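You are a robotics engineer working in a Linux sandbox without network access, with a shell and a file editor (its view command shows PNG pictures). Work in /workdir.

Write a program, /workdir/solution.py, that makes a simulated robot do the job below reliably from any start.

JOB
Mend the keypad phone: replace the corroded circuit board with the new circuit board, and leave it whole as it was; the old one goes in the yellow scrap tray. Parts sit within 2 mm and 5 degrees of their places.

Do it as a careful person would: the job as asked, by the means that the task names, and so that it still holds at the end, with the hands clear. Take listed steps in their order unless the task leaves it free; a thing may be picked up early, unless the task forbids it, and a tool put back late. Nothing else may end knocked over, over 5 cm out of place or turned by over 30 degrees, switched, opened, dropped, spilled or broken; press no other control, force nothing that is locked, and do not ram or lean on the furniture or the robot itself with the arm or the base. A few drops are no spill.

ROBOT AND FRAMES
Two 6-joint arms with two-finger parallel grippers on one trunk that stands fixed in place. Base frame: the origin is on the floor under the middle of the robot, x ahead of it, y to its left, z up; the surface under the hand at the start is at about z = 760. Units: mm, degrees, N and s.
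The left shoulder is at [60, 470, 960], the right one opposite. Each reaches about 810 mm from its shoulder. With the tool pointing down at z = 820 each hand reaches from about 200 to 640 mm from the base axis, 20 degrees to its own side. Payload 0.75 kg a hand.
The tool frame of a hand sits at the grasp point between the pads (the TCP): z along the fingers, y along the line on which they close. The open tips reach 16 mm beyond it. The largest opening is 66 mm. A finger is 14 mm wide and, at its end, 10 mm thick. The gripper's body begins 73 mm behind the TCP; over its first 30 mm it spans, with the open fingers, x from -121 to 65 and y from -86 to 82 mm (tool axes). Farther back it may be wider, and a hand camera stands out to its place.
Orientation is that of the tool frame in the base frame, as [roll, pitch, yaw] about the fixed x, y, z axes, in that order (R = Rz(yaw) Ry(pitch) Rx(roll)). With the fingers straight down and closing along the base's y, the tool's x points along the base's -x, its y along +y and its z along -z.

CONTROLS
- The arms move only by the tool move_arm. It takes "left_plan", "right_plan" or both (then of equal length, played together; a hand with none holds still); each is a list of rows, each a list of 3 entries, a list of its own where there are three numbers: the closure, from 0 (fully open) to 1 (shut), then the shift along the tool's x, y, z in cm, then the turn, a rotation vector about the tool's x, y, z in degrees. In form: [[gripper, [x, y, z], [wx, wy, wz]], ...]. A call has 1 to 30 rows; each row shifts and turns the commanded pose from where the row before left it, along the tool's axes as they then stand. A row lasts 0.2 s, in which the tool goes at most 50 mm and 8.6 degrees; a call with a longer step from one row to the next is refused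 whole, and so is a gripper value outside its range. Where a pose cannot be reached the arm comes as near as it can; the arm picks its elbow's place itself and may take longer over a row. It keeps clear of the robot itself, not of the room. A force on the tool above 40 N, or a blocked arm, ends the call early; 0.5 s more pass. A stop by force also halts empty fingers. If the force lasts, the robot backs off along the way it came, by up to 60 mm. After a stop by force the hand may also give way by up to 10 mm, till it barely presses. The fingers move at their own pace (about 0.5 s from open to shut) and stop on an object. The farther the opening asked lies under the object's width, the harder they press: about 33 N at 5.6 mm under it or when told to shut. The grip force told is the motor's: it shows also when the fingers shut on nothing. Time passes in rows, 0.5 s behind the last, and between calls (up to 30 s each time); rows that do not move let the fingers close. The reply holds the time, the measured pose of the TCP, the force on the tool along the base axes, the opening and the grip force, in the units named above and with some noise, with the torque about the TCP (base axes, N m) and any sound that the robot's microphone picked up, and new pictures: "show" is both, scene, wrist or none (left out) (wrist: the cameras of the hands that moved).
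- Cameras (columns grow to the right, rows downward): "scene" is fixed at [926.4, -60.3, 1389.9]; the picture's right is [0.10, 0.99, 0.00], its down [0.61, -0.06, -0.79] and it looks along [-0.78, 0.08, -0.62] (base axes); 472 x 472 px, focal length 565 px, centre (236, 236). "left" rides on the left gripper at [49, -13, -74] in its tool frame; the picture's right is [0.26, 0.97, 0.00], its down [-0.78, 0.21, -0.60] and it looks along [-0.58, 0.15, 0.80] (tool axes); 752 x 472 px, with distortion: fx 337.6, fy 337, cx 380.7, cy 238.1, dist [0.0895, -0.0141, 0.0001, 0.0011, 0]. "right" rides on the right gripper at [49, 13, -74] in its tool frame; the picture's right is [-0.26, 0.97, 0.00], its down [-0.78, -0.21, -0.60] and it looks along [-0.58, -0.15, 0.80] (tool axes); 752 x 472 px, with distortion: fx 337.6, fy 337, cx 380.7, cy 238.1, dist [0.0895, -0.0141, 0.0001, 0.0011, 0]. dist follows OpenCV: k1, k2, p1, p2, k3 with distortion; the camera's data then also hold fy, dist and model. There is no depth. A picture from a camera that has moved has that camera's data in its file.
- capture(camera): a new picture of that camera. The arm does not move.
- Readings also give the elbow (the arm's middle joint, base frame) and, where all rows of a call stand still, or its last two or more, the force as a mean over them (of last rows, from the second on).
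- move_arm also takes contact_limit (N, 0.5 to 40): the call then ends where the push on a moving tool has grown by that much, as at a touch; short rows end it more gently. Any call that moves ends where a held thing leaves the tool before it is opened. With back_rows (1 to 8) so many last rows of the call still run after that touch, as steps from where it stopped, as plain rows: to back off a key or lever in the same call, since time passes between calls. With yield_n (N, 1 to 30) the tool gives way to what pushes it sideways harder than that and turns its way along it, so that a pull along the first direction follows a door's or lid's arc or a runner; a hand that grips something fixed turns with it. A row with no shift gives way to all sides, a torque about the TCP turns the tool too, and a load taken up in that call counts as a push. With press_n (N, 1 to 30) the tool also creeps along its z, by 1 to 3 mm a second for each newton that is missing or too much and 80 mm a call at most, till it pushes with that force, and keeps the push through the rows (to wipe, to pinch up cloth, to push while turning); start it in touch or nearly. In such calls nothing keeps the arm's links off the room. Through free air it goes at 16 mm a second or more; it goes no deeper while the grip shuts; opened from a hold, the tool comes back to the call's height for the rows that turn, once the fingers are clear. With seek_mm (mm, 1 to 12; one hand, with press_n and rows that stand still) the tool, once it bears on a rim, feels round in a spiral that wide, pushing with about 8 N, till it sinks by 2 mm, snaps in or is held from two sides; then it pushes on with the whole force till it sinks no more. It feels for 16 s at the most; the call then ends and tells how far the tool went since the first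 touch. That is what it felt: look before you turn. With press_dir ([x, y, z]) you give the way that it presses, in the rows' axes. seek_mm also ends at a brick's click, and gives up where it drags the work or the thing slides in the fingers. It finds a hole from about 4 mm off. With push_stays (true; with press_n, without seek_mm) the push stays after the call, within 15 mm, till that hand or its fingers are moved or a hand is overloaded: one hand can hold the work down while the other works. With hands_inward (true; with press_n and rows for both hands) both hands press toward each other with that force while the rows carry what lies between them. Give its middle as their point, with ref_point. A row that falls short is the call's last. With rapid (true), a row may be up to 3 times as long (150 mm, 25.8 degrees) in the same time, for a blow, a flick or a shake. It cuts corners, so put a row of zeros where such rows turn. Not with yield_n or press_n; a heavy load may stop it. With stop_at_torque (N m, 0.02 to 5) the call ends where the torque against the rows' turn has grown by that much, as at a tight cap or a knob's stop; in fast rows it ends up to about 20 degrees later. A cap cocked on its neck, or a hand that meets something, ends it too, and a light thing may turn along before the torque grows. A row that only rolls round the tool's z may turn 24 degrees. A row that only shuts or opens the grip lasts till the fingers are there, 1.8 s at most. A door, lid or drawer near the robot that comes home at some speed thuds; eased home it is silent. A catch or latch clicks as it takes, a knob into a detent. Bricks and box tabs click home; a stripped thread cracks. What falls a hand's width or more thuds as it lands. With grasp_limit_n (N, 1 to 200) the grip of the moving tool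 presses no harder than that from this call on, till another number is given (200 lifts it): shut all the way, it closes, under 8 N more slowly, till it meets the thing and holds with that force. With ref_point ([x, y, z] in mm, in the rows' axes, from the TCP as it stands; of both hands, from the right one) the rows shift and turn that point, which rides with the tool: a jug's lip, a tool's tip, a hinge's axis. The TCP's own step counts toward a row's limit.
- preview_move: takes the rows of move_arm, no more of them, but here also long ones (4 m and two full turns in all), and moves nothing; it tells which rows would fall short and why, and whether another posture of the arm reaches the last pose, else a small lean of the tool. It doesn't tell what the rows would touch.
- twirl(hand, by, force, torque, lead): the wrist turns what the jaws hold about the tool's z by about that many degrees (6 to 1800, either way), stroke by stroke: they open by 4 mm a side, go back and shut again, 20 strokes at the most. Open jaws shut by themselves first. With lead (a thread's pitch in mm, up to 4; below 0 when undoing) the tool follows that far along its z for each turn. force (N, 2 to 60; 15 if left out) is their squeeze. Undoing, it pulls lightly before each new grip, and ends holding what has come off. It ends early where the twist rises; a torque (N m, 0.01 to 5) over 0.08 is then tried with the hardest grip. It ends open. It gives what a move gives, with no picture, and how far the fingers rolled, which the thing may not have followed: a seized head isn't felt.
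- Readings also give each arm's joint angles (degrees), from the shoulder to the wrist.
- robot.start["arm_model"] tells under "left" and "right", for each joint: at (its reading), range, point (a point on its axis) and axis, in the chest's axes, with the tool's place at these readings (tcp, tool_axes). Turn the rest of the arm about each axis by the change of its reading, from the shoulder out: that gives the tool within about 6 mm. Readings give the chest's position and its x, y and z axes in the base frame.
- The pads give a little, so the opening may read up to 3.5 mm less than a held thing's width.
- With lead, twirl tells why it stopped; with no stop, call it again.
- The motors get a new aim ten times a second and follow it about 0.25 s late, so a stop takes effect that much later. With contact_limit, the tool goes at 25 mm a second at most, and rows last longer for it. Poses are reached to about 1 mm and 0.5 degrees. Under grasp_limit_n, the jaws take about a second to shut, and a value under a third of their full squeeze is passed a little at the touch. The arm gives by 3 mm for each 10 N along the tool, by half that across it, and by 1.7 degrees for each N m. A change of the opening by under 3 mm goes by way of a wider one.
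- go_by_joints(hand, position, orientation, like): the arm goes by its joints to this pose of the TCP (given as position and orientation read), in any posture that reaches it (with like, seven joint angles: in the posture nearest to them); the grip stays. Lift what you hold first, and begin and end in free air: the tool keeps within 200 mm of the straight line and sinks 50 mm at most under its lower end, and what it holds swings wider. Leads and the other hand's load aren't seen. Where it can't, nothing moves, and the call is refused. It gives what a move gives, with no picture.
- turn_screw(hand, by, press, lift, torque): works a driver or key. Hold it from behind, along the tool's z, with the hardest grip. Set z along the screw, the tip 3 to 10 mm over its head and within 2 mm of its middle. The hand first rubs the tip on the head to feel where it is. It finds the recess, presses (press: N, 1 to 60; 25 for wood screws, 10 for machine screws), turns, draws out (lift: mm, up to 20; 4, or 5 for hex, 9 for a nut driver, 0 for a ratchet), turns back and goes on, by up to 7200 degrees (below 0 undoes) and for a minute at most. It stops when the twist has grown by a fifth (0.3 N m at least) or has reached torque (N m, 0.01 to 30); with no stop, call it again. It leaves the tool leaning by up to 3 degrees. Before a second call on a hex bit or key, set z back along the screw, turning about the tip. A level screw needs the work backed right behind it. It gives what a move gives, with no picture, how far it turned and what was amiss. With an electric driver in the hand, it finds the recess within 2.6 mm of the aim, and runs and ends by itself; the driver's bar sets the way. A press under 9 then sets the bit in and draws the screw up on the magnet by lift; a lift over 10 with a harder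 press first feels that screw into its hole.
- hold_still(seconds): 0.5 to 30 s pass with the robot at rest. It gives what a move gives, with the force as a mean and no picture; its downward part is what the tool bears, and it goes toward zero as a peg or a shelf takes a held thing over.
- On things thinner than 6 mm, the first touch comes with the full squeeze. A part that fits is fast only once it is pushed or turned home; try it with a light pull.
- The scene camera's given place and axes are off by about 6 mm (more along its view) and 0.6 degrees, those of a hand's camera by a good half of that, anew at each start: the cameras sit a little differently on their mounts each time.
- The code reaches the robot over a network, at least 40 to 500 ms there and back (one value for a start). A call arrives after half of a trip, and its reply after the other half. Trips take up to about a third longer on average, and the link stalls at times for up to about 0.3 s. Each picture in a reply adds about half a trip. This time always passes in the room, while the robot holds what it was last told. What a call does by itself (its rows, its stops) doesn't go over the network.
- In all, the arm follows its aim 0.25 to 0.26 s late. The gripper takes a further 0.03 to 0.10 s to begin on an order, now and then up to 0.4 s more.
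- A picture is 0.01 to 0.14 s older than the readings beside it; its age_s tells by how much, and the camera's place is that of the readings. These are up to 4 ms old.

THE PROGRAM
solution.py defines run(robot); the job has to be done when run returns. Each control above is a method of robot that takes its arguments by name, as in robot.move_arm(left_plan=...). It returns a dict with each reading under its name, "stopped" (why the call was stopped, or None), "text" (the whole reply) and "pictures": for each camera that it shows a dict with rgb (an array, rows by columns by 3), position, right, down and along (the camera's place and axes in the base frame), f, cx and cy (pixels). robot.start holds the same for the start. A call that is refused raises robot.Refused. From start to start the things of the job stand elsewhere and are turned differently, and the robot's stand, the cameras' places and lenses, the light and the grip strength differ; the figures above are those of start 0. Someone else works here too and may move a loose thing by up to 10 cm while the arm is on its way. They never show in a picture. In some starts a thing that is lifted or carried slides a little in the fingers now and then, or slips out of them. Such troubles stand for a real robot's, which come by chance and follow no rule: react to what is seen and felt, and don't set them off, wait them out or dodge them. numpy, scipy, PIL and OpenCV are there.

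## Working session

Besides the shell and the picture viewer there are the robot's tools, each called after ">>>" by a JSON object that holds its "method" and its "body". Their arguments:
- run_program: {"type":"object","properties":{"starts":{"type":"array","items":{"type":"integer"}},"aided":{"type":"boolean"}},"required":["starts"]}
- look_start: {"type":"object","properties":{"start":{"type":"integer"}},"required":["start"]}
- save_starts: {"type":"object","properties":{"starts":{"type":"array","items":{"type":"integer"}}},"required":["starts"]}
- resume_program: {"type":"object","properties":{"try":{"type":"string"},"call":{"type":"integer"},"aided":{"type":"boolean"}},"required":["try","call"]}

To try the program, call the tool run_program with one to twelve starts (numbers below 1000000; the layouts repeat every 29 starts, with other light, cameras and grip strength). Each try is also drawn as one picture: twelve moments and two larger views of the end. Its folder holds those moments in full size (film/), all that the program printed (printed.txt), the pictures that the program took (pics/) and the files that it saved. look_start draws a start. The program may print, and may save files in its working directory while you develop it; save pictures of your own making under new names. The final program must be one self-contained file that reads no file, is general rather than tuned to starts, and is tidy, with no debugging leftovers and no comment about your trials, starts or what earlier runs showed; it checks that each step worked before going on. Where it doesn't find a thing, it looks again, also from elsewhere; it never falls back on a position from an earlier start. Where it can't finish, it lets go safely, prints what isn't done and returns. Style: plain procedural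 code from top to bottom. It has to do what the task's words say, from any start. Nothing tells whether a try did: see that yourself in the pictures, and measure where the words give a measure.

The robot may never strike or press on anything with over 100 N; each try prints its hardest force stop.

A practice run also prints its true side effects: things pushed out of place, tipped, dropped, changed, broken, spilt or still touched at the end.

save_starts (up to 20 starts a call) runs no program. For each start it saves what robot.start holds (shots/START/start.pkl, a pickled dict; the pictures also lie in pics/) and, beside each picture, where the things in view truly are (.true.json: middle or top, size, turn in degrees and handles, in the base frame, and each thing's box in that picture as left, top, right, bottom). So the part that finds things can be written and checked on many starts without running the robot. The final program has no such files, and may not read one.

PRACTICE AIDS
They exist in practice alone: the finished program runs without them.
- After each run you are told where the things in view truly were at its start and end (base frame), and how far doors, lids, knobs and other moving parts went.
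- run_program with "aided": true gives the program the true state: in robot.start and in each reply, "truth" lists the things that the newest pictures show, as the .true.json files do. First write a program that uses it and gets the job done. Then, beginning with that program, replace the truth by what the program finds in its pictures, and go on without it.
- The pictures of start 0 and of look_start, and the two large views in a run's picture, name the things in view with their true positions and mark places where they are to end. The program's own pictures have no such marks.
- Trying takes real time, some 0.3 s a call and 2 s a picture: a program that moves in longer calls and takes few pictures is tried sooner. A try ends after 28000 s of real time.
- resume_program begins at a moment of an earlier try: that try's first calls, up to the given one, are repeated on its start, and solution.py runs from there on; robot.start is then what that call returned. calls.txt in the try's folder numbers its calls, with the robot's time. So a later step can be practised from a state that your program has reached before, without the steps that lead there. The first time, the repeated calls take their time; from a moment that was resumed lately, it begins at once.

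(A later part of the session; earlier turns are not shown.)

>>> {"method": "run_program", "body": {"starts": [0], "aided": true}}

```text
start 0: the program ran to its end; ended at 36 s after 13 calls; force stops 0; side effects: none; picture: runs/004_start0/film.png
truly, at the start (base frame, mm): new circuit board middle [463.0, 187.0, 765.0], turned 151.0 degrees; inner frame middle [350.0, -50.0, 792.0], turned -90.0 degrees; blue back cover middle [350.0, -50.0, 798.0], turned -90.0 degrees; yellow scrap tray top [350.0, -215.0, 764.0], turned -90.0 degrees; board rest middle [431.0, 101.0, 765.0], turned -63.0 degrees; keypad phone holder middle [350.0, -50.0, 774.0], turned -90.0 degrees; yellow scrap tray middle [350.0, -215.0, 771.0], turned -90.0 degrees; spare battery middle [565.0, -110.0, 763.0], turned -90.0 degrees; charging plug middle [423.0, -380.0, 763.0], turned -90.0 degrees; spare battery middle [565.0, -175.0, 763.0], turned -90.0 degrees; spare battery middle [565.0, -240.0, 763.0], turned -90.0 degrees; phone with a flat battery middle [550.0, -310.0, 764.0], turned 90.0 degrees
truly, at the end (base frame, mm): new circuit board middle [463.0, 187.0, 765.0], turned 151.0 degrees; inner frame middle [350.0, -50.0, 792.0], turned -90.0 degrees; blue back cover middle [350.0, -50.0, 798.0], turned -90.0 degrees; yellow scrap tray top [350.0, -215.0, 764.0], turned -90.0 degrees; board rest middle [431.0, 101.0, 765.0], turned -63.0 degrees; yellow scrap tray middle [350.0, -215.0, 771.0], turned -90.0 degrees; finger cot box middle [690.0, 294.0, 778.0], turned -61.0 degrees; keypad phone holder middle [350.0, -50.0, 774.0], turned -90.0 degrees; charging plug middle [423.0, -380.0, 763.0], turned -90.0 degrees; phone with a flat battery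 middle [550.0, -310.0, 764.0], turned 90.0 degrees; spare battery middle [565.0, -240.0, 763.0], turned -90.0 degrees; spare battery middle [565.0, -110.0, 763.0], turned -90.0 degrees; charging cable middle [391.0, -463.0, 763.0]; spare parts box middle [690.0, 408.0, 793.0], turned -90.0 degrees; spare battery middle [565.0, -175.0, 763.0], turned -90.0 degrees; bamboo spudger middle [791.0, -105.0, 761.0], turned 164.0 degrees
t_torque: [0.05, 0.08, -0.03]
left_opening: 66.3
left_gripper_force: 0.0
left_joint angles: [34.4, 7.2, 0.0, 93.3, 0.4, 80.5, 34.2]
left_elbow: [139.3, 414.5, 1251.6]
right_position: [306.6, -177.1, 1102.6]
right_orientation: [-179.5, -0.5, -179.9]
right_ft_force: [-0.4, 0.2, 0.7]
right_mean force: [0.54, 0.44, 0.5]
right_wrist_torque: [0.01, 0.01, 0.0]
right_opening: 65.9
right_gripper_force: 0.0
right_joint angles: [49.8, 5.8, 0.0, 74.6, 0.0, 100.3, 49.7]
right_elbow: [116.3, -401.7, 1251.6]
left joints allow a turn about the tool's z of: [210.0, -140.0]
chest position: [-0.8, 0.6, 959.9]
chest axes: [[1.0, 0.0, 0.0], [0.0, 1.0, 0.0], [0.0, 0.0, 1.0]]
right [350. -50. 950.] err [-0.4 -2.9  3.5] [-0.  -0.2  0. ] [-3.6, -4.5, -0.7] None
time: 4.8
left_position: [379.2, 248.9, 996.5]
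left_orientation: [179.8, -1.1, -179.9]
left_ft_force: [1.4, -2.0, 1.2]
left_mean force: [2.74, -1.71, 0.65]
left_wrist_torque: [0.07, 0.04, 0.0]
left_opening: 66.3
left_gripper_force: 0.0
left_joint angles: [34.3, 7.2, 0.0, 93.4, 0.4, 80.5, 34.2]
left_elbow: [140.4, 416.5, 1247.9]
right_position: [349.6, -52.9, 953.5]
right_orientation: [-180.0, 0.2, -180.0]
right_ft_force: [-3.6, -4.5, -0.7]
right_mean force: [-2.48, -3.5, -0.93]
right_wrist_torque: [-0.08, 0.04, 0.04]
right_opening: 65.9
right_gripper_force: 0.1
right_joint angles: [55.2, 31.8, 0.0, 64.0, -0.1, 84.1, 55.1]
right_elbow: [179.6, -297.7, 1183.2]
right joints allow a turn about the tool's z of: [120.0, -230.0]
chest position: [-0.8, 0.6, 959.9]
chest axes: [[1.0, 0.0, 0.0], [0.0, 1.0, 0.0], [0.0, 0.0, 1.0]]
right [350. -50. 880.] err [2.2 0.7 8.8] [ 0.7 -0.6  0.1] [-0.2, 1.0, 1.8] None
right [350. -50. 840.] err [2.6 3.2 9. ] [ 0.7 -0.6  0.2] [0.6, 1.3, 1.5] None
right [300. -50. 840.] err [  1.4  -3.5 -11.9] [-1.3  0.6  0. ] [2.8, 4.3, -1.2] None
right [ 350. -110.  850.] err [ -1.    0.  -12.6] [-1.3  0.6 -0. ] [2.5, 2.6, -1.6] None
right [ 350. -130.  830.] err [ -1.4   2.2 -10.7] [-0.8  1.2  0.3] [2.1, 1.5, -1.8] None
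right [350. -50. 880.] err [ 2.9 -0.7  1.3] [ 0.2 -0.1  0.1] [-3.2, -3.7, 0.7] None
right [ 350. -250. 1000.] err [ 1.   2.8 -6.4] [-0.4  0.7  0.5] [3.0, 2.6, 0.3] None
left [450. 170. 860.] err [-0.6  4.7  5.6] [-0.4  0.1  0. ] [-2.9, 3.1, 0.9] None
left [463. 187. 820.] err [ 0.1 -3.1  7.9] [-0.6 -0.3 -0.1] [-2.6, 2.6, 0.1] None
left [463. 187. 820.] err [ 0.  -2.7  8.4] [-0.4 -0.1 -0.2] [-2.8, 2.6, -0.5] None
left [463. 187. 820.] err [ 1.6 -3.3  9. ] [-0.5 -0.1 -0.1] [-3.0, 2.9, -0.5] None
```

```bash
cd /workdir; ls runs/004_start0 runs/004_start0/*; cat runs/004_start0/calls.txt; head -c 5000 runs/004_start0/printed.txt
```

```text
runs/004_start0/calls.txt
runs/004_start0/film.png
runs/004_start0/log.pkl
runs/004_start0/printed.txt
runs/004_start0/solution.py

runs/004_start0:
calls.txt
film
film.png
log.pkl
pics
printed.txt
solution.py

runs/004_start0/film:
00_0s.png
01_7s.png
02_7s.png
03_15s.png
04_15s.png
05_24s.png
06_24s.png
07_30s.png
08_30s.png
09_36s.png
10_36s.png
11_36s.png

runs/004_start0/pics:
000_left.json
000_left.png
000_right.json
000_right.png
000_scene.json
000_scene.png
002_right.json
002_right.png
003_right.json
003_right.png
005_right.json
005_right.png
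006_right.json
006_right.png
007_right.json
007_right.png
009_right.json
009_right.png
010_right.json
010_right.png
013_left.json
013_left.png
014_left.json
014_left.png
016_left.json
016_left.png
017_left.json
017_left.png
1 2.2 s move_arm
2 4.8 s move_arm
3 6.8 s move_arm
4 8.6 s move_arm
5 10.6 s move_arm
6 14.6 s move_arm
7 17.0 s move_arm
8 19.4 s move_arm
9 23.4 s move_arm
10 25.8 s move_arm
11 29.8 s move_arm
12 32.5 s move_arm
13 35.4 s move_arm
{'stopped': None, 'time': 0.0, 'left_position': [343.0, 89.0, 1005.4], 'left_orientation': [179.3, -0.5, 179.9], 'left_ft_force': [0.4, 0.5, -0.4], 'left_wrist_torque': [0.02, 0.0, 0.01], 'left_opening': 66.3, 'left_gripper_force': 0.0, 'left_joint angles': [53.5, 24.2, 0.0, 66.6, -0.1, 90.1, 53.3], 'left_elbow': [165.8, 329.2, 1207.7], 'right_position': [306.7, -177.1, 1102.7], 'right_orientation': [-179.5, -0.5, -179.9], 'right_ft_force': [-0.3, -0.2, -0.1], 'right_wrist_torque': [-0.01, -0.02, 0.03], 'right_opening': 65.9, 'right_gripper_force': 0.1, 'right_joint angles': [49.9, 5.8, 0.0, 74.5, 0.0, 100.3, 49.7], 'right_elbow': [116.3, -401.7, 1251.6], 'chest position': [-0.8, 0.6, 959.9], 'chest axes': [[1.0, -0.0002, 0.0], [0.0002, 1.0, 0.0], [0.0, 0.0, 1.0]], 'truth': [{'name': 'new circuit board', 'centre': [463.0, 187.0, 765.0], 'size': [42.0, 108.0, 5.0], 'yaw': 151.0, 'tilt': 3, 'foot_top_z': [760.0, 770.0]}, {'name': 'inner frame', 'centre': [350.0, -50.0, 792.0], 'size': [52.0, 118.0, 11.0], 'yaw': -90.0, 'tilt': 0, 'foot_top_z': [786.0, 797.0]}, {'name': 'blue back cover', 'centre': [350.0, -50.0, 798.0], 'size': [53.0, 119.0, 9.0], 'yaw': -90.0, 'tilt': 0, 'foot_top_z': [793.0, 802.0]}, {'name': 'yellow scrap tray', 'top': [350.0, -215.0, 764.0], 'size': [76.0, 140.0], 'yaw': -90.0}, {'name': 'board rest', 'centre':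 [431.0, 101.0, 765.0], 'size': [64.0, 120.0, 11.0], 'yaw': -63.0, 'tilt': 0, 'foot_top_z': [760.0, 771.0]}, {'name': 'keypad phone holder', 'centre': [350.0, -50.0, 774.0], 'size': [96.0, 150.0, 28.0], 'yaw': -90.0, 'tilt': 0, 'foot_top_z': [760.0, 788.0]}, {'name': 'yellow scrap tray', 'centre': [350.0, -215.0, 771.0], 'size': [85.0, 150.0, 22.0], 'yaw': -90.0, 'tilt': 0, 'foot_top_z': [760.0, 782.0]}, {'name': 'spare battery', 'centre': [565.0, -110.0, 763.0], 'size': [50.0, 75.0, 6.0], 'yaw': -90.0, 'tilt': 0, 'foot_top_z': [760.0, 765.0]}, {'name': 'charging plug', 'centre': [423.0, -380.0, 763.0], 'size': [11.0, 6.0, 24.0], 'yaw': -90.0, 'tilt': 90, 'foot_top_z': [760.0, 766.0]}, {'name': 'spare battery', 'centre': [565.0, -175.0, 763.0], 'size': [50.0, 75.0, 6.0], 'yaw': -90.0, 'tilt': 0, 'foot_top_z': [760.0, 765.0]}, {'name': 'spare battery', 'centre': [565.0, -240.0, 763.0], 'size': [50.0, 75.0, 6.0], 'yaw': -90.0, 'tilt': 0, 'foot_top_z': [760.0, 765.0]}, {'name': 'phone with a flat battery', 'centre': [550.0, -310.0, 764.0], 'size': [72.0, 9.0, 152.0], 'yaw': 90.0, 'tilt': 90, 'foot_top_z': [760.0, 768.0]}], 'arm_model': {'left': {'at': [53.46, 24.16, 0.0, 66.59, -0.06, 90.06, 53.31], 'range': [[-175.0, 175.0], [-104.0, 70.0], [0.0, 0.0], [2.0, 178.0], [-175.0, 175.0], [-105.0, 126.0], [-175.0, 175.0]], 'point': [[60.0, 470.0, -48.1], [60.0, 470.0, 0.0], [60.0, 470.0, 0.0], [165.4, 327.7, 249.4], [284.5, 167.0, 246.8], [344.1, 86.7, 245.5], [343.3, 88.0, 140.7]], 'axis': [[0.0, 0.0, -1.0], [0.8034, 0.5954, 0.0], [0.0, 0.0, 0.0], [0.8034, 0.5954, 0.0], [-0.5954, 0.8033, 0.0129], [0.8034, 0.5954, 0.0011], [0.0075, -0.0119, 0.9999]], 'slides': [False, False, False, False, False, False, False], 'tcp': [342.6, 89.1, 45.8], 'tool_axes': [[-1.0, 0.0017, 0.0067], [0.0018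, 0.9999, 0.0119], [-0.0067, 0.0119, -0.9999]]}, 'right': {'at': [49.85, 5.8, 0.0, 74.53, 0.01, 100.32, 49.69], 'range': [[-175.0, 175.0], [-104.0, 70.0], [0.0, 0.0], [2.0, 178.0], [-175.0, 175.0], [-105.0, 126.0], [-175.0, 175.0]], 'point': [[60.0, -470.0, -48.0], [60.0, -470.0, 0.0], [60.0, -470.0, 0.0], [117.7, -401.6, 292.5], [244.8, -250.8, 326.1], [308.4, -175.5, 342.9], [307.6, -176.4, 238.1]], 'axis': [[0.0, 0.0, 1.0], [-0.7644, 0.6447, 0.0], [0.0, 0.0, 0.0], [-0.7644, 0.6447, 0.0], [0.6356, 0.7535, 0.1681], [-0.7644, 0.6447, 0.0001], [-0.0073, -0.0084, -0.9999]], 'slides': [False, False, False, False, False, False, False], 'tcp': [307.0, -177.2, 143.2], 'tool_axes': [[-1.0, -0.0021, 0.0065], [-0.0021, 1.0, -0.0084], [-0.0065, -0.0084, -0.9999]]}}}
left [ 380.  250. 1000.] err [-0.6 -1.4 -3.5] [0.2 1.1 0.1] [4.5, -3.2, 0.6] None
time: 2.2
left_position: [379.4, 248.6, 996.5]
left_orientation: [179.8, -1.1, -179.9]
left_ft_force: [4.5, -3.2, 0.6]
left_mean force: [2.64, -2.03, 0.08]
left_wrist_torque: [0.05, 0.08, -0.03]
left_opening: 66.3
left_gripper_force: 0.0
left_joint angles: [34.4, 7.2, 0.0, 93.3, 0.4, 80.5, 34.2]
left_elbow: [139.3, 414.5, 1251.6]
right_position: [306.6, -177.1, 1102.6]
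right_orientation: [-179.5, -0.5, -179.9]
right_ft_force: [-0.4, 0.2, 0.7]
right_mean force: [0.54, 0.44, 0.5]
right_wrist_torque: [0.01, 0.01, 0.0]
right_opening: 65.9
right_gripper_force: 0.0
right_joint angles: [49.8, 5.8, 0.0, 74.6, 0.0, 100.3, 49.7]
right_elbow: [116.3, -401.7, 1251.6]
left joints allow a turn about the tool's z of: [210.0, -140.0]
chest position: [-0.8, 0.6, 959.9]
chest axes: [[1.0, 0.0, 0.0], [0.0, 1.0, 0.0], [0.0, 0.0, 1.0]]
right [350. -50. 950.] err [-0.4 -2.9  3.5] [-0.  -0.2  0. ] [-3.6, -4.5, -0.7] None
time: 4.8
left_position: [379.2, 248.9, 996.5]
left_orientation: [179.8, -1.1, -179
```

View /workdir/runs/004_start0/film.png

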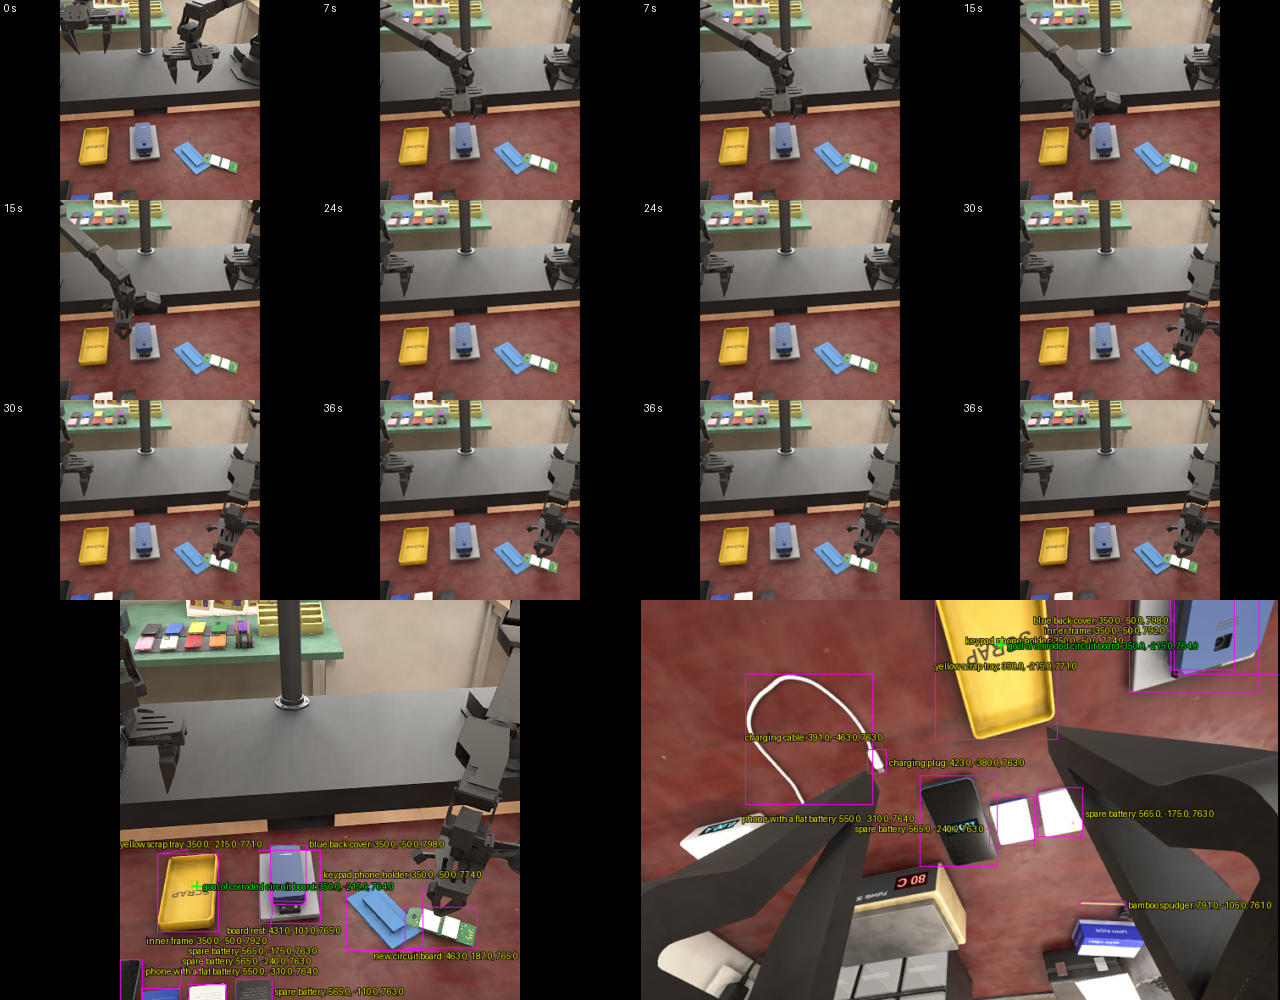

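```bash
cd /workdir; cat > dev/mont.py <<'EOF'
import sys, cv2, numpy as np
def mont(ims, cols=2, out='tmp/a.png', labels=None, scale=1.0):
    ims=[cv2.resize(i,None,fx=scale,fy=scale,interpolation=cv2.INTER_CUBIC if scale>1 else cv2.INTER_AREA) if scale!=1 else i.copy() for i in ims]
    h=max(i.shape[0] for i in ims); w=max(i.shape[1] for i in ims)
    rows=(len(ims)+cols-1)//cols
    g=np.zeros((rows*h,cols*w,3),np.uint8)
    for k,i in enumerate(ims):
        if i.ndim==2: i=cv2.cvtColor(i,cv2.COLOR_GRAY2BGR)
        if labels: cv2.putText(i,str(labels[k]),(4,16),0,0.5,(0,255,255),1,cv2.LINE_AA)
        g[k//cols*h:k//cols*h+i.shape[0],k%cols*w:k%cols*w+i.shape[1]]=i
    cv2.imwrite(out,g)
if __name__=='__main__':
    cols=int(sys.argv[1]); sc=float(sys.argv[2]); fs=sys.argv[3:]
    mont([cv2.imread(f) for f in fs],cols,labels=[f.split('/')[-1] for f in fs],scale=sc)
EOF
python3 dev/mont.py 2 1 runs/004_start0/pics/0{02,03,05,06,07,09}_right.png; cp tmp/a.png tmp/b.png;  python3 dev/mont.py 2 1 runs/004_start0/pics/010_right.png runs/004_start0/pics/01[3-7]_left.png
```

```text
(no output)
```

View /workdir/tmp/b.png

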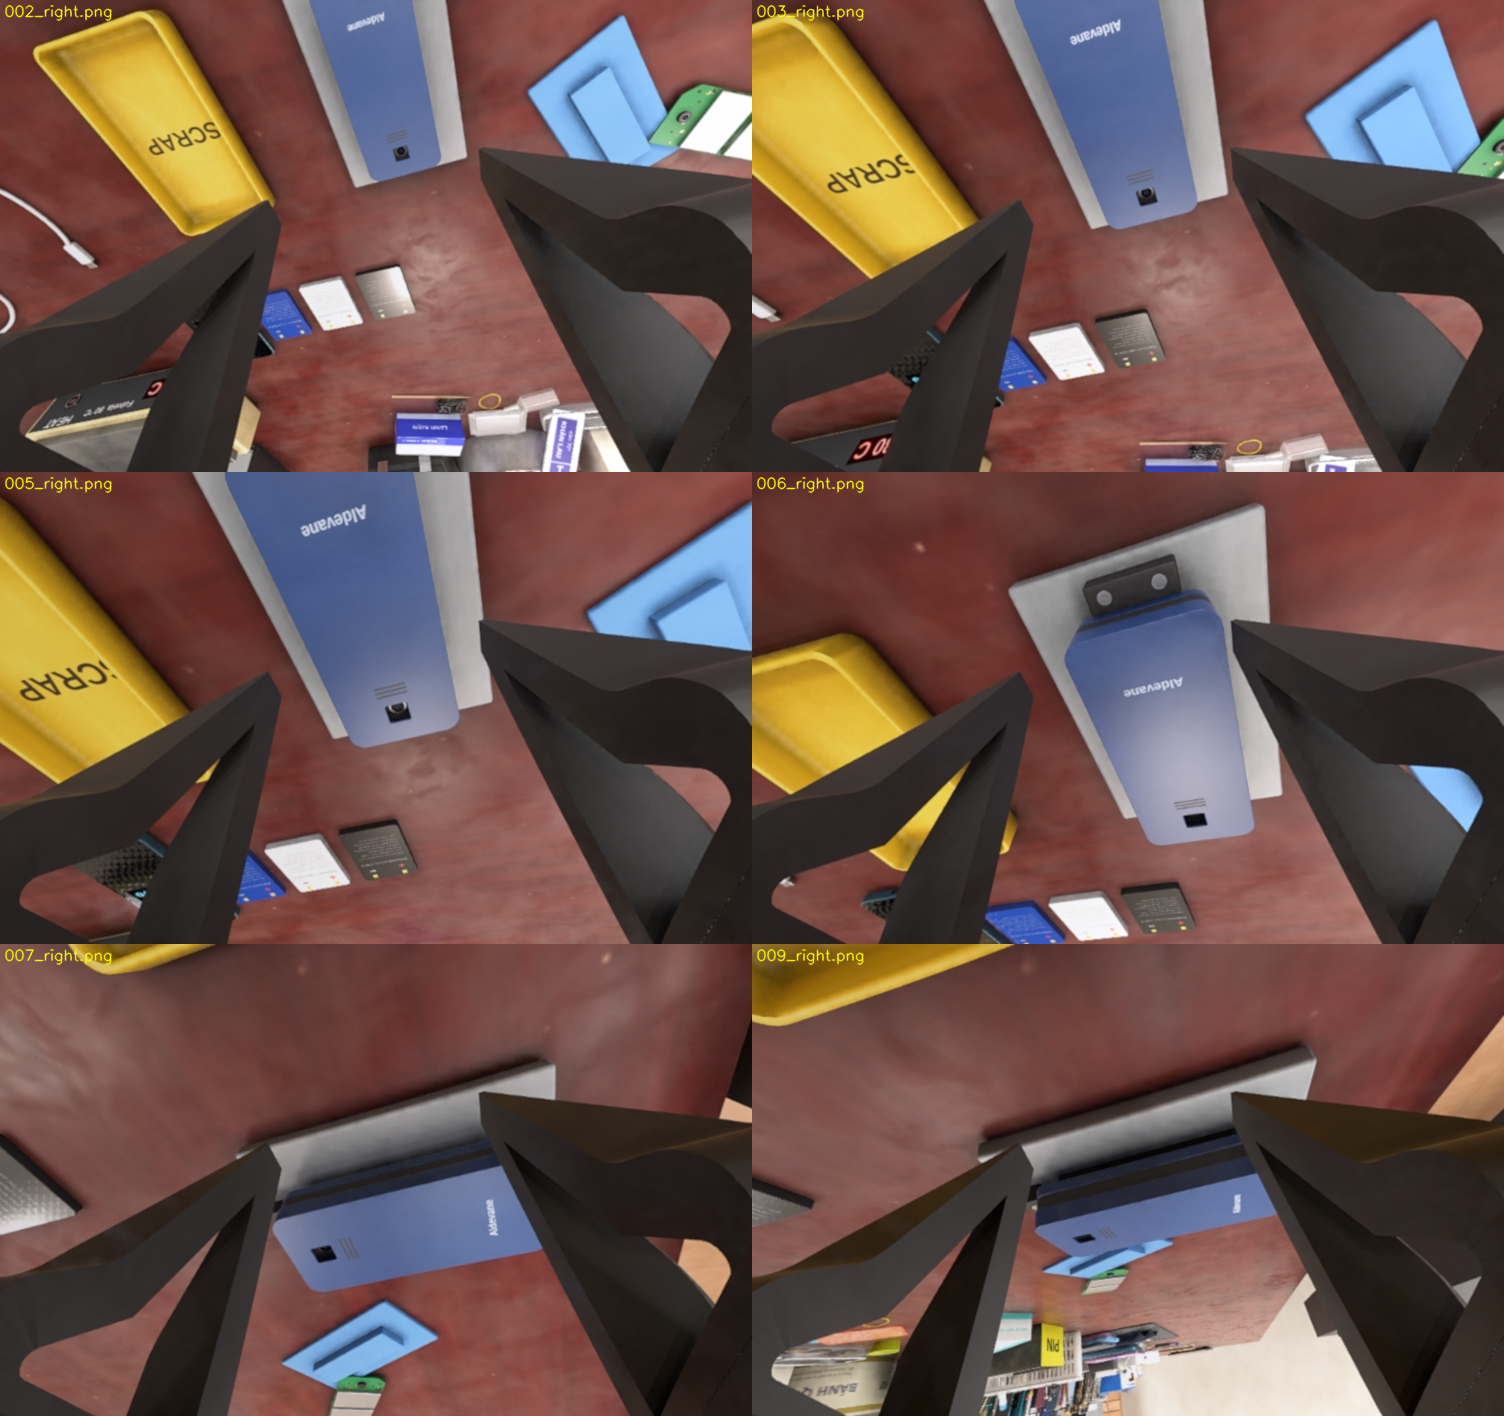

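View /workdir/tmp/a.png

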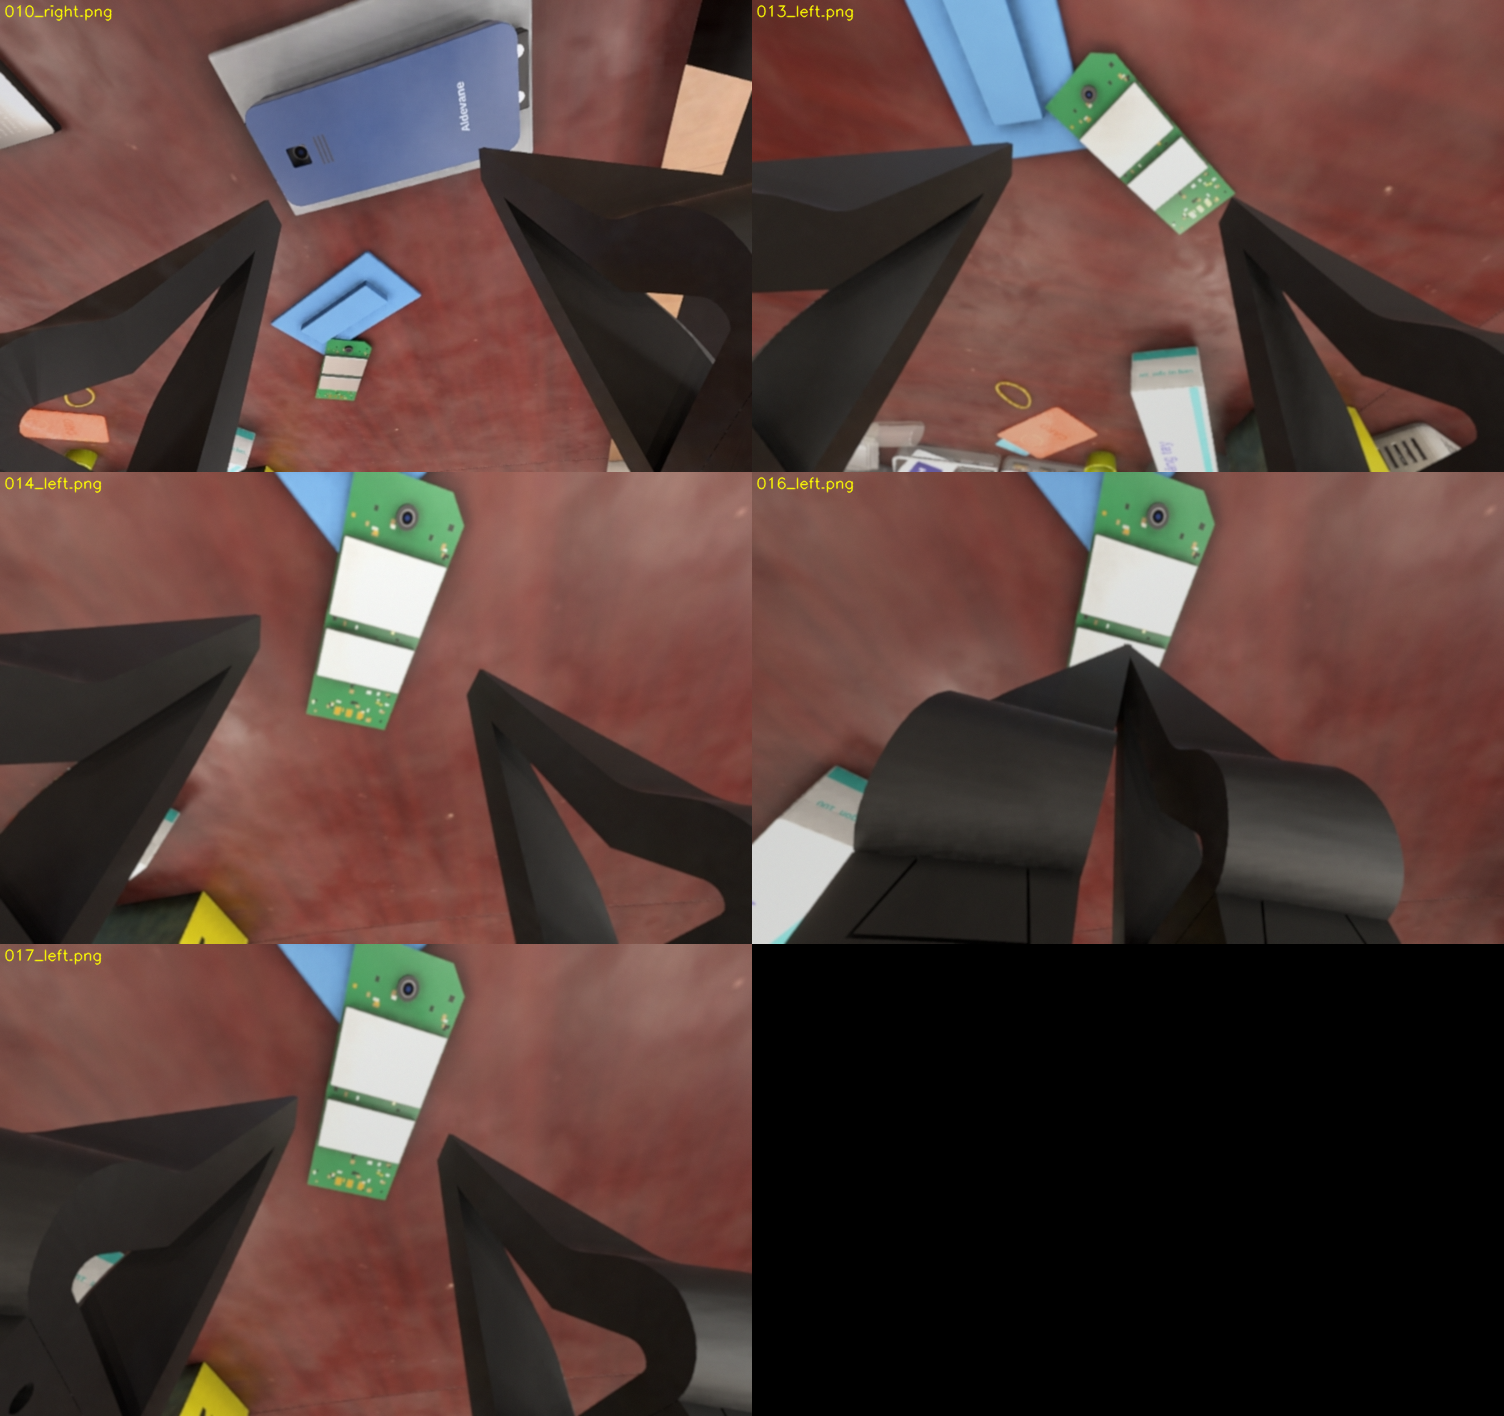

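```bash
cd /workdir; python3 -c "
import cv2,numpy as np,sys
sys.path.insert(0,'dev')
from mont import mont
g=lambda im:(255*(im/255.)**0.6).astype(np.uint8)
a=cv2.imread('runs/004_start0/pics/006_right.png')[20:220,240:540]
b=cv2.imread('runs/004_start0/pics/009_right.png')[120:320,220:520]
c=cv2.imread('runs/004_start0/pics/007_right.png')[150:350,220:520]
d=cv2.imread('runs/004_start0/pics/014_left.png')[0:270,250:550]
mont([g(a),g(b),g(c),d],2,scale=3)
"
```

```text
(no output)
```

View /workdir/tmp/a.png

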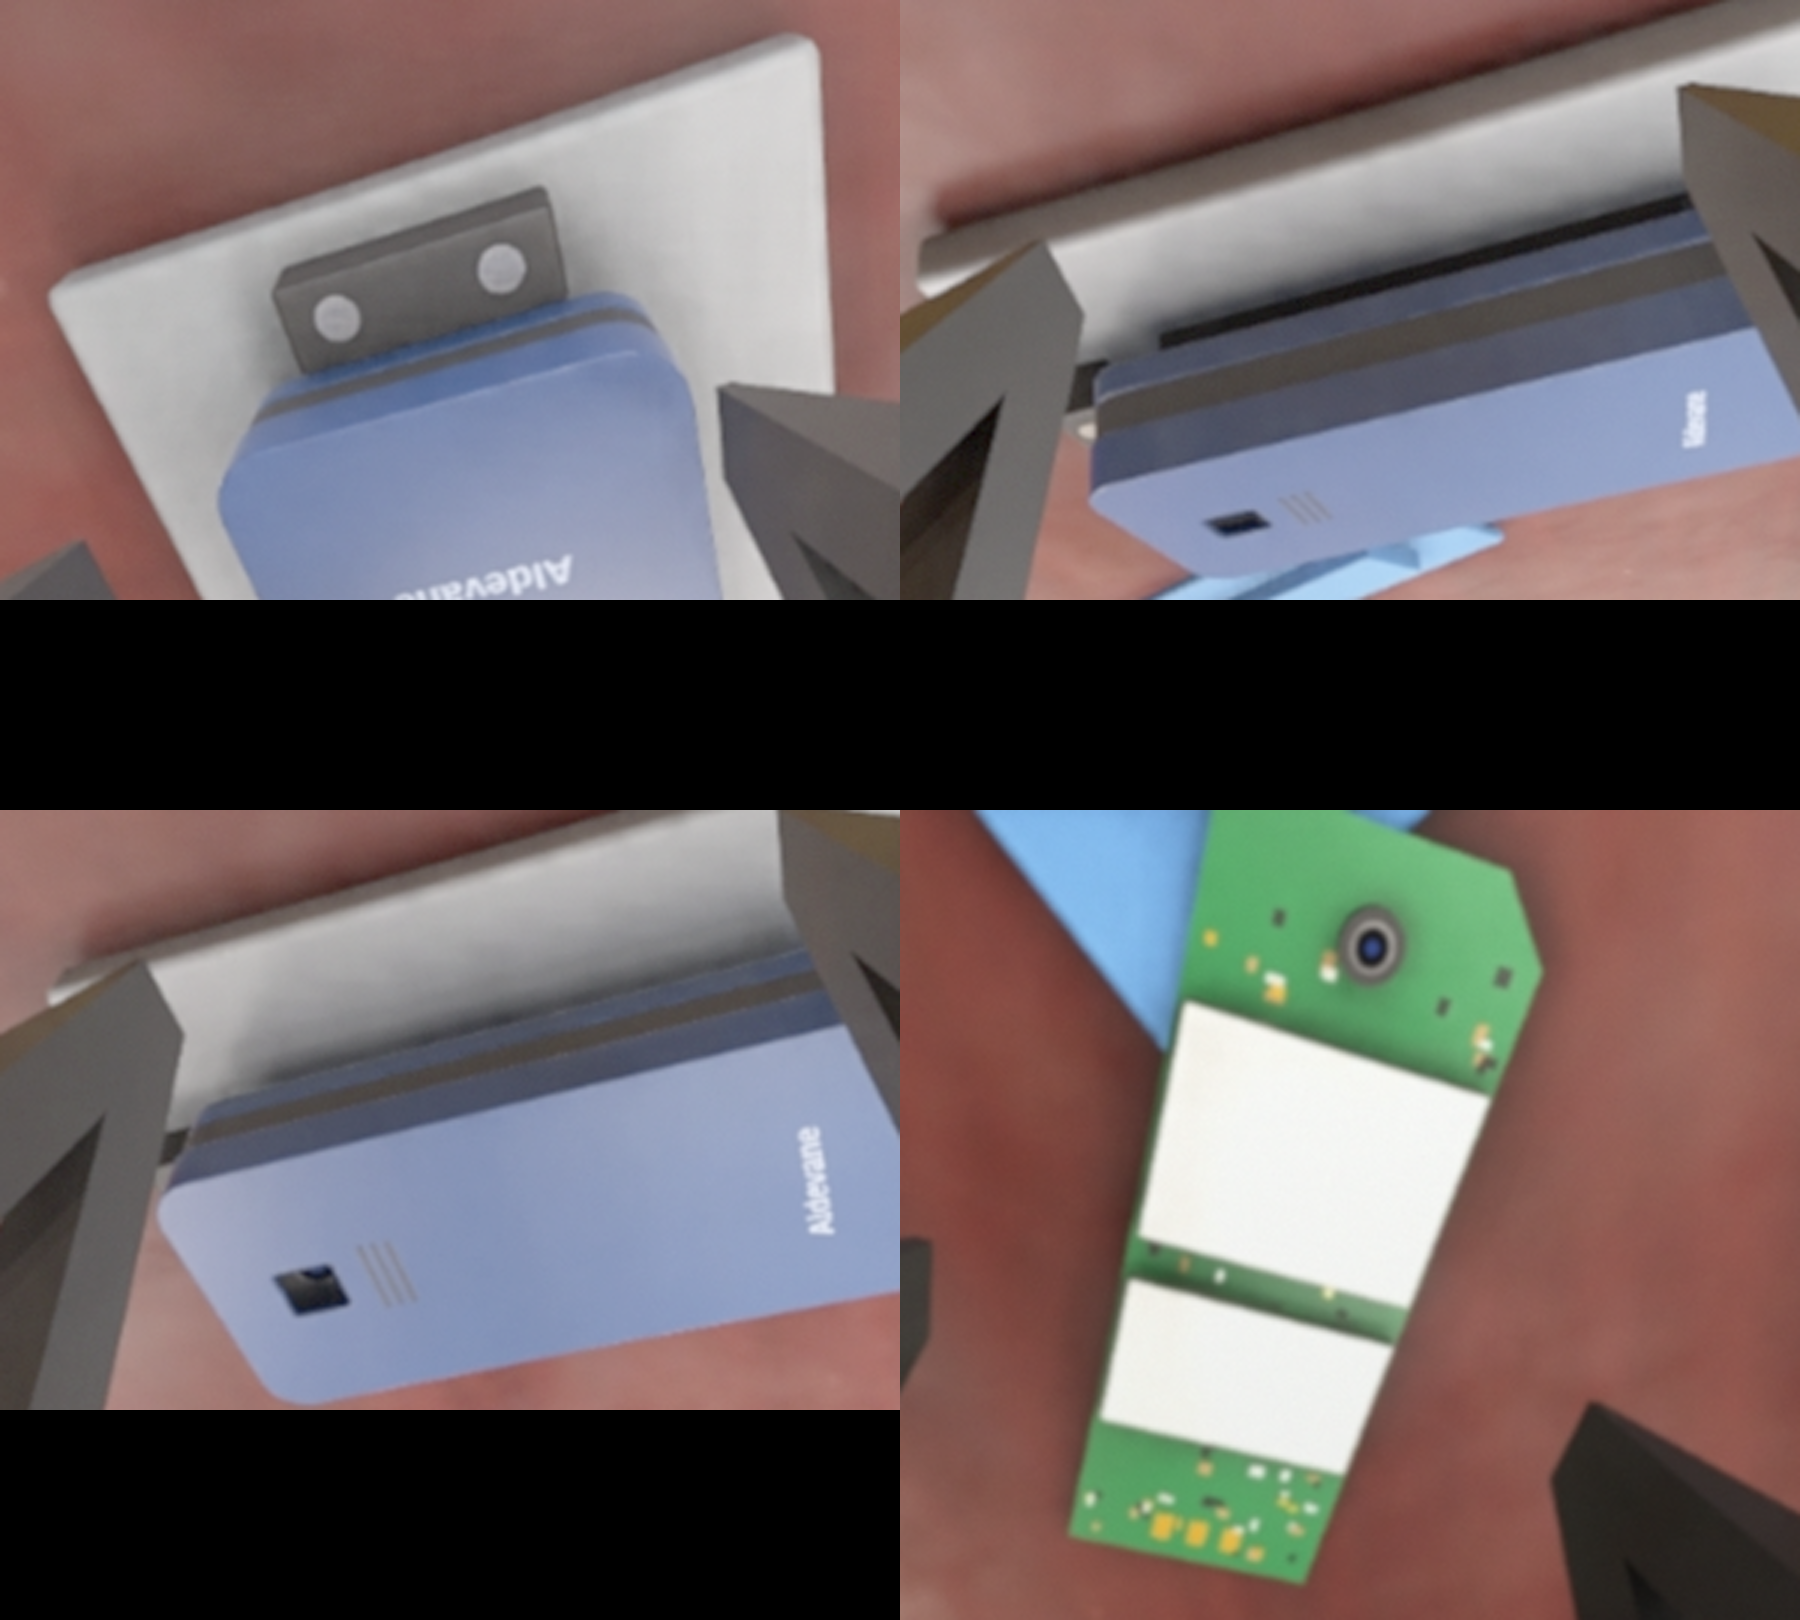

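```bash
cd /workdir; cat > dev/geo.py <<'EOF'
import pickle, numpy as np, cv2, sys
from scipy.spatial.transform import Rotation as Rot
from scipy.optimize import least_squares
sys.path.insert(0,'/workdir/dev')
from mont import mont
np.set_printoptions(precision=2,suppress=True,linewidth=160)
def T(R=np.eye(3),p=(0,0,0)):
    M=np.eye(4); M[:3,:3]=R; M[:3,3]=p; return M
inv=np.linalg.inv
def ap(M,P): return np.asarray(P,float)@M[:3,:3].T+M[:3,3]
def ex(v): return T(Rot.from_rotvec(v[3:6],degrees=True).as_matrix(),v[:3])
def lg(M): return np.r_[M[:3,3],Rot.from_matrix(M[:3,:3]).as_rotvec(degrees=True)]
def campose(p):
    return T(Rot.from_matrix(np.c_[p['right'],p['down'],p['along']]).as_matrix(),p['position'])
def toolpose(r,h):
    return T(Rot.from_euler('xyz',r[h+'_orientation'],degrees=True).as_matrix(),r[h+'_position'])
def proj(p,P):
    x=P[...,0]/P[...,2]; y=P[...,1]/P[...,2]
    k1,k2,p1,p2,k3=p.get('dist',[0]*5)
    r2=x*x+y*y; k=1+r2*(k1+r2*(k2+r2*k3))
    return np.stack([p['f']*(x*k+2*p1*x*y+p2*(r2+2*x*x))+p['cx']-.5,p.get('fy',p['f'])*(y*k+p1*(r2+2*y*y)+2*p2*x*y)+p['cy']-.5],-1)
def rays(p,uv):
    K=np.array([[p['f'],0,p['cx']-.5],[0,p.get('fy',p['f']),p['cy']-.5],[0,0,1]])
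    n=cv2.undistortPoints(np.asarray(uv,float).reshape(-1,1,2),K,np.array(p.get('dist',[0]*5),float)).reshape(-1,2)
    return np.c_[n,np.ones(len(n))]
def onplane(p,C,uv,z):
    d=rays(p,uv)@C[:3,:3].T
    return C[:3,3]+d*((z-C[2,3])/d[:,2])[:,None]
def ortho(p,C,z,x0,x1,y0,y1,s=6,grid=True,gamma=1):
    xs=np.arange(x0,x1,1/s); ys=np.arange(y1,y0,-1/s)
    X,Y=np.meshgrid(xs,ys)
    uv=proj(p,ap(inv(C),np.stack([X,Y,np.full_like(X,z)],-1))).astype(np.float32)
    im=cv2.remap(np.ascontiguousarray(p['rgb'][:,:,::-1]),uv[...,0],uv[...,1],cv2.INTER_CUBIC)
    im=(255*(im/255.)**gamma).astype(np.uint8)
    if grid:
        o=im.copy()
        for x in range(int(np.ceil(x0/10))*10,int(x1)+1,10):
            cv2.line(o,(int((x-x0)*s),0),(int((x-x0)*s),im.shape[0]),(0,255,255),1); cv2.putText(im,str(x),(int((x-x0)*s)+2,im.shape[0]-4),0,.4,(0,255,255),1)
        for y in range(int(np.ceil(y0/10))*10,int(y1)+1,10):
            cv2.line(o,(0,int((y1-y)*s)),(im.shape[1],int((y1-y)*s)),(0,255,255),1); cv2.putText(im,str(y),(2,int((y1-y)*s)-2),0,.4,(0,255,255),1)
        im=cv2.addWeighted(im,.75,o,.25,0)
    return im
def load(run):
    return pickle.load(open(run+'/log.pkl','rb'))
EOF
cat > tmp/t1.py <<'EOF'
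import sys; sys.path.insert(0,'/workdir/dev')
from geo import *
L=load('runs/004_start0')
ims=[]
for i in [2,3,5,8]:
    r=L[i][1]; p=r['pictures']['right']
    C=T(p=(-350,50,0))@campose(p)
    print(i,lg(inv(toolpose(r,'right'))@campose(p)))
    ims.append(ortho(p,C,802,-90,90,-60,60,s=4))
mont(ims,2)
EOF
python3 tmp/t1.py
```

```text
2 [ 48.14  11.   -73.37 -25.67 -33.23 100.82]
3 [ 46.91  13.88 -73.03 -25.68 -33.52 100.82]
5 [ 49.36  11.86 -72.37 -25.75 -33.42 100.73]
8 [ 48.22  13.16 -73.49 -25.59 -33.28 100.74]
```

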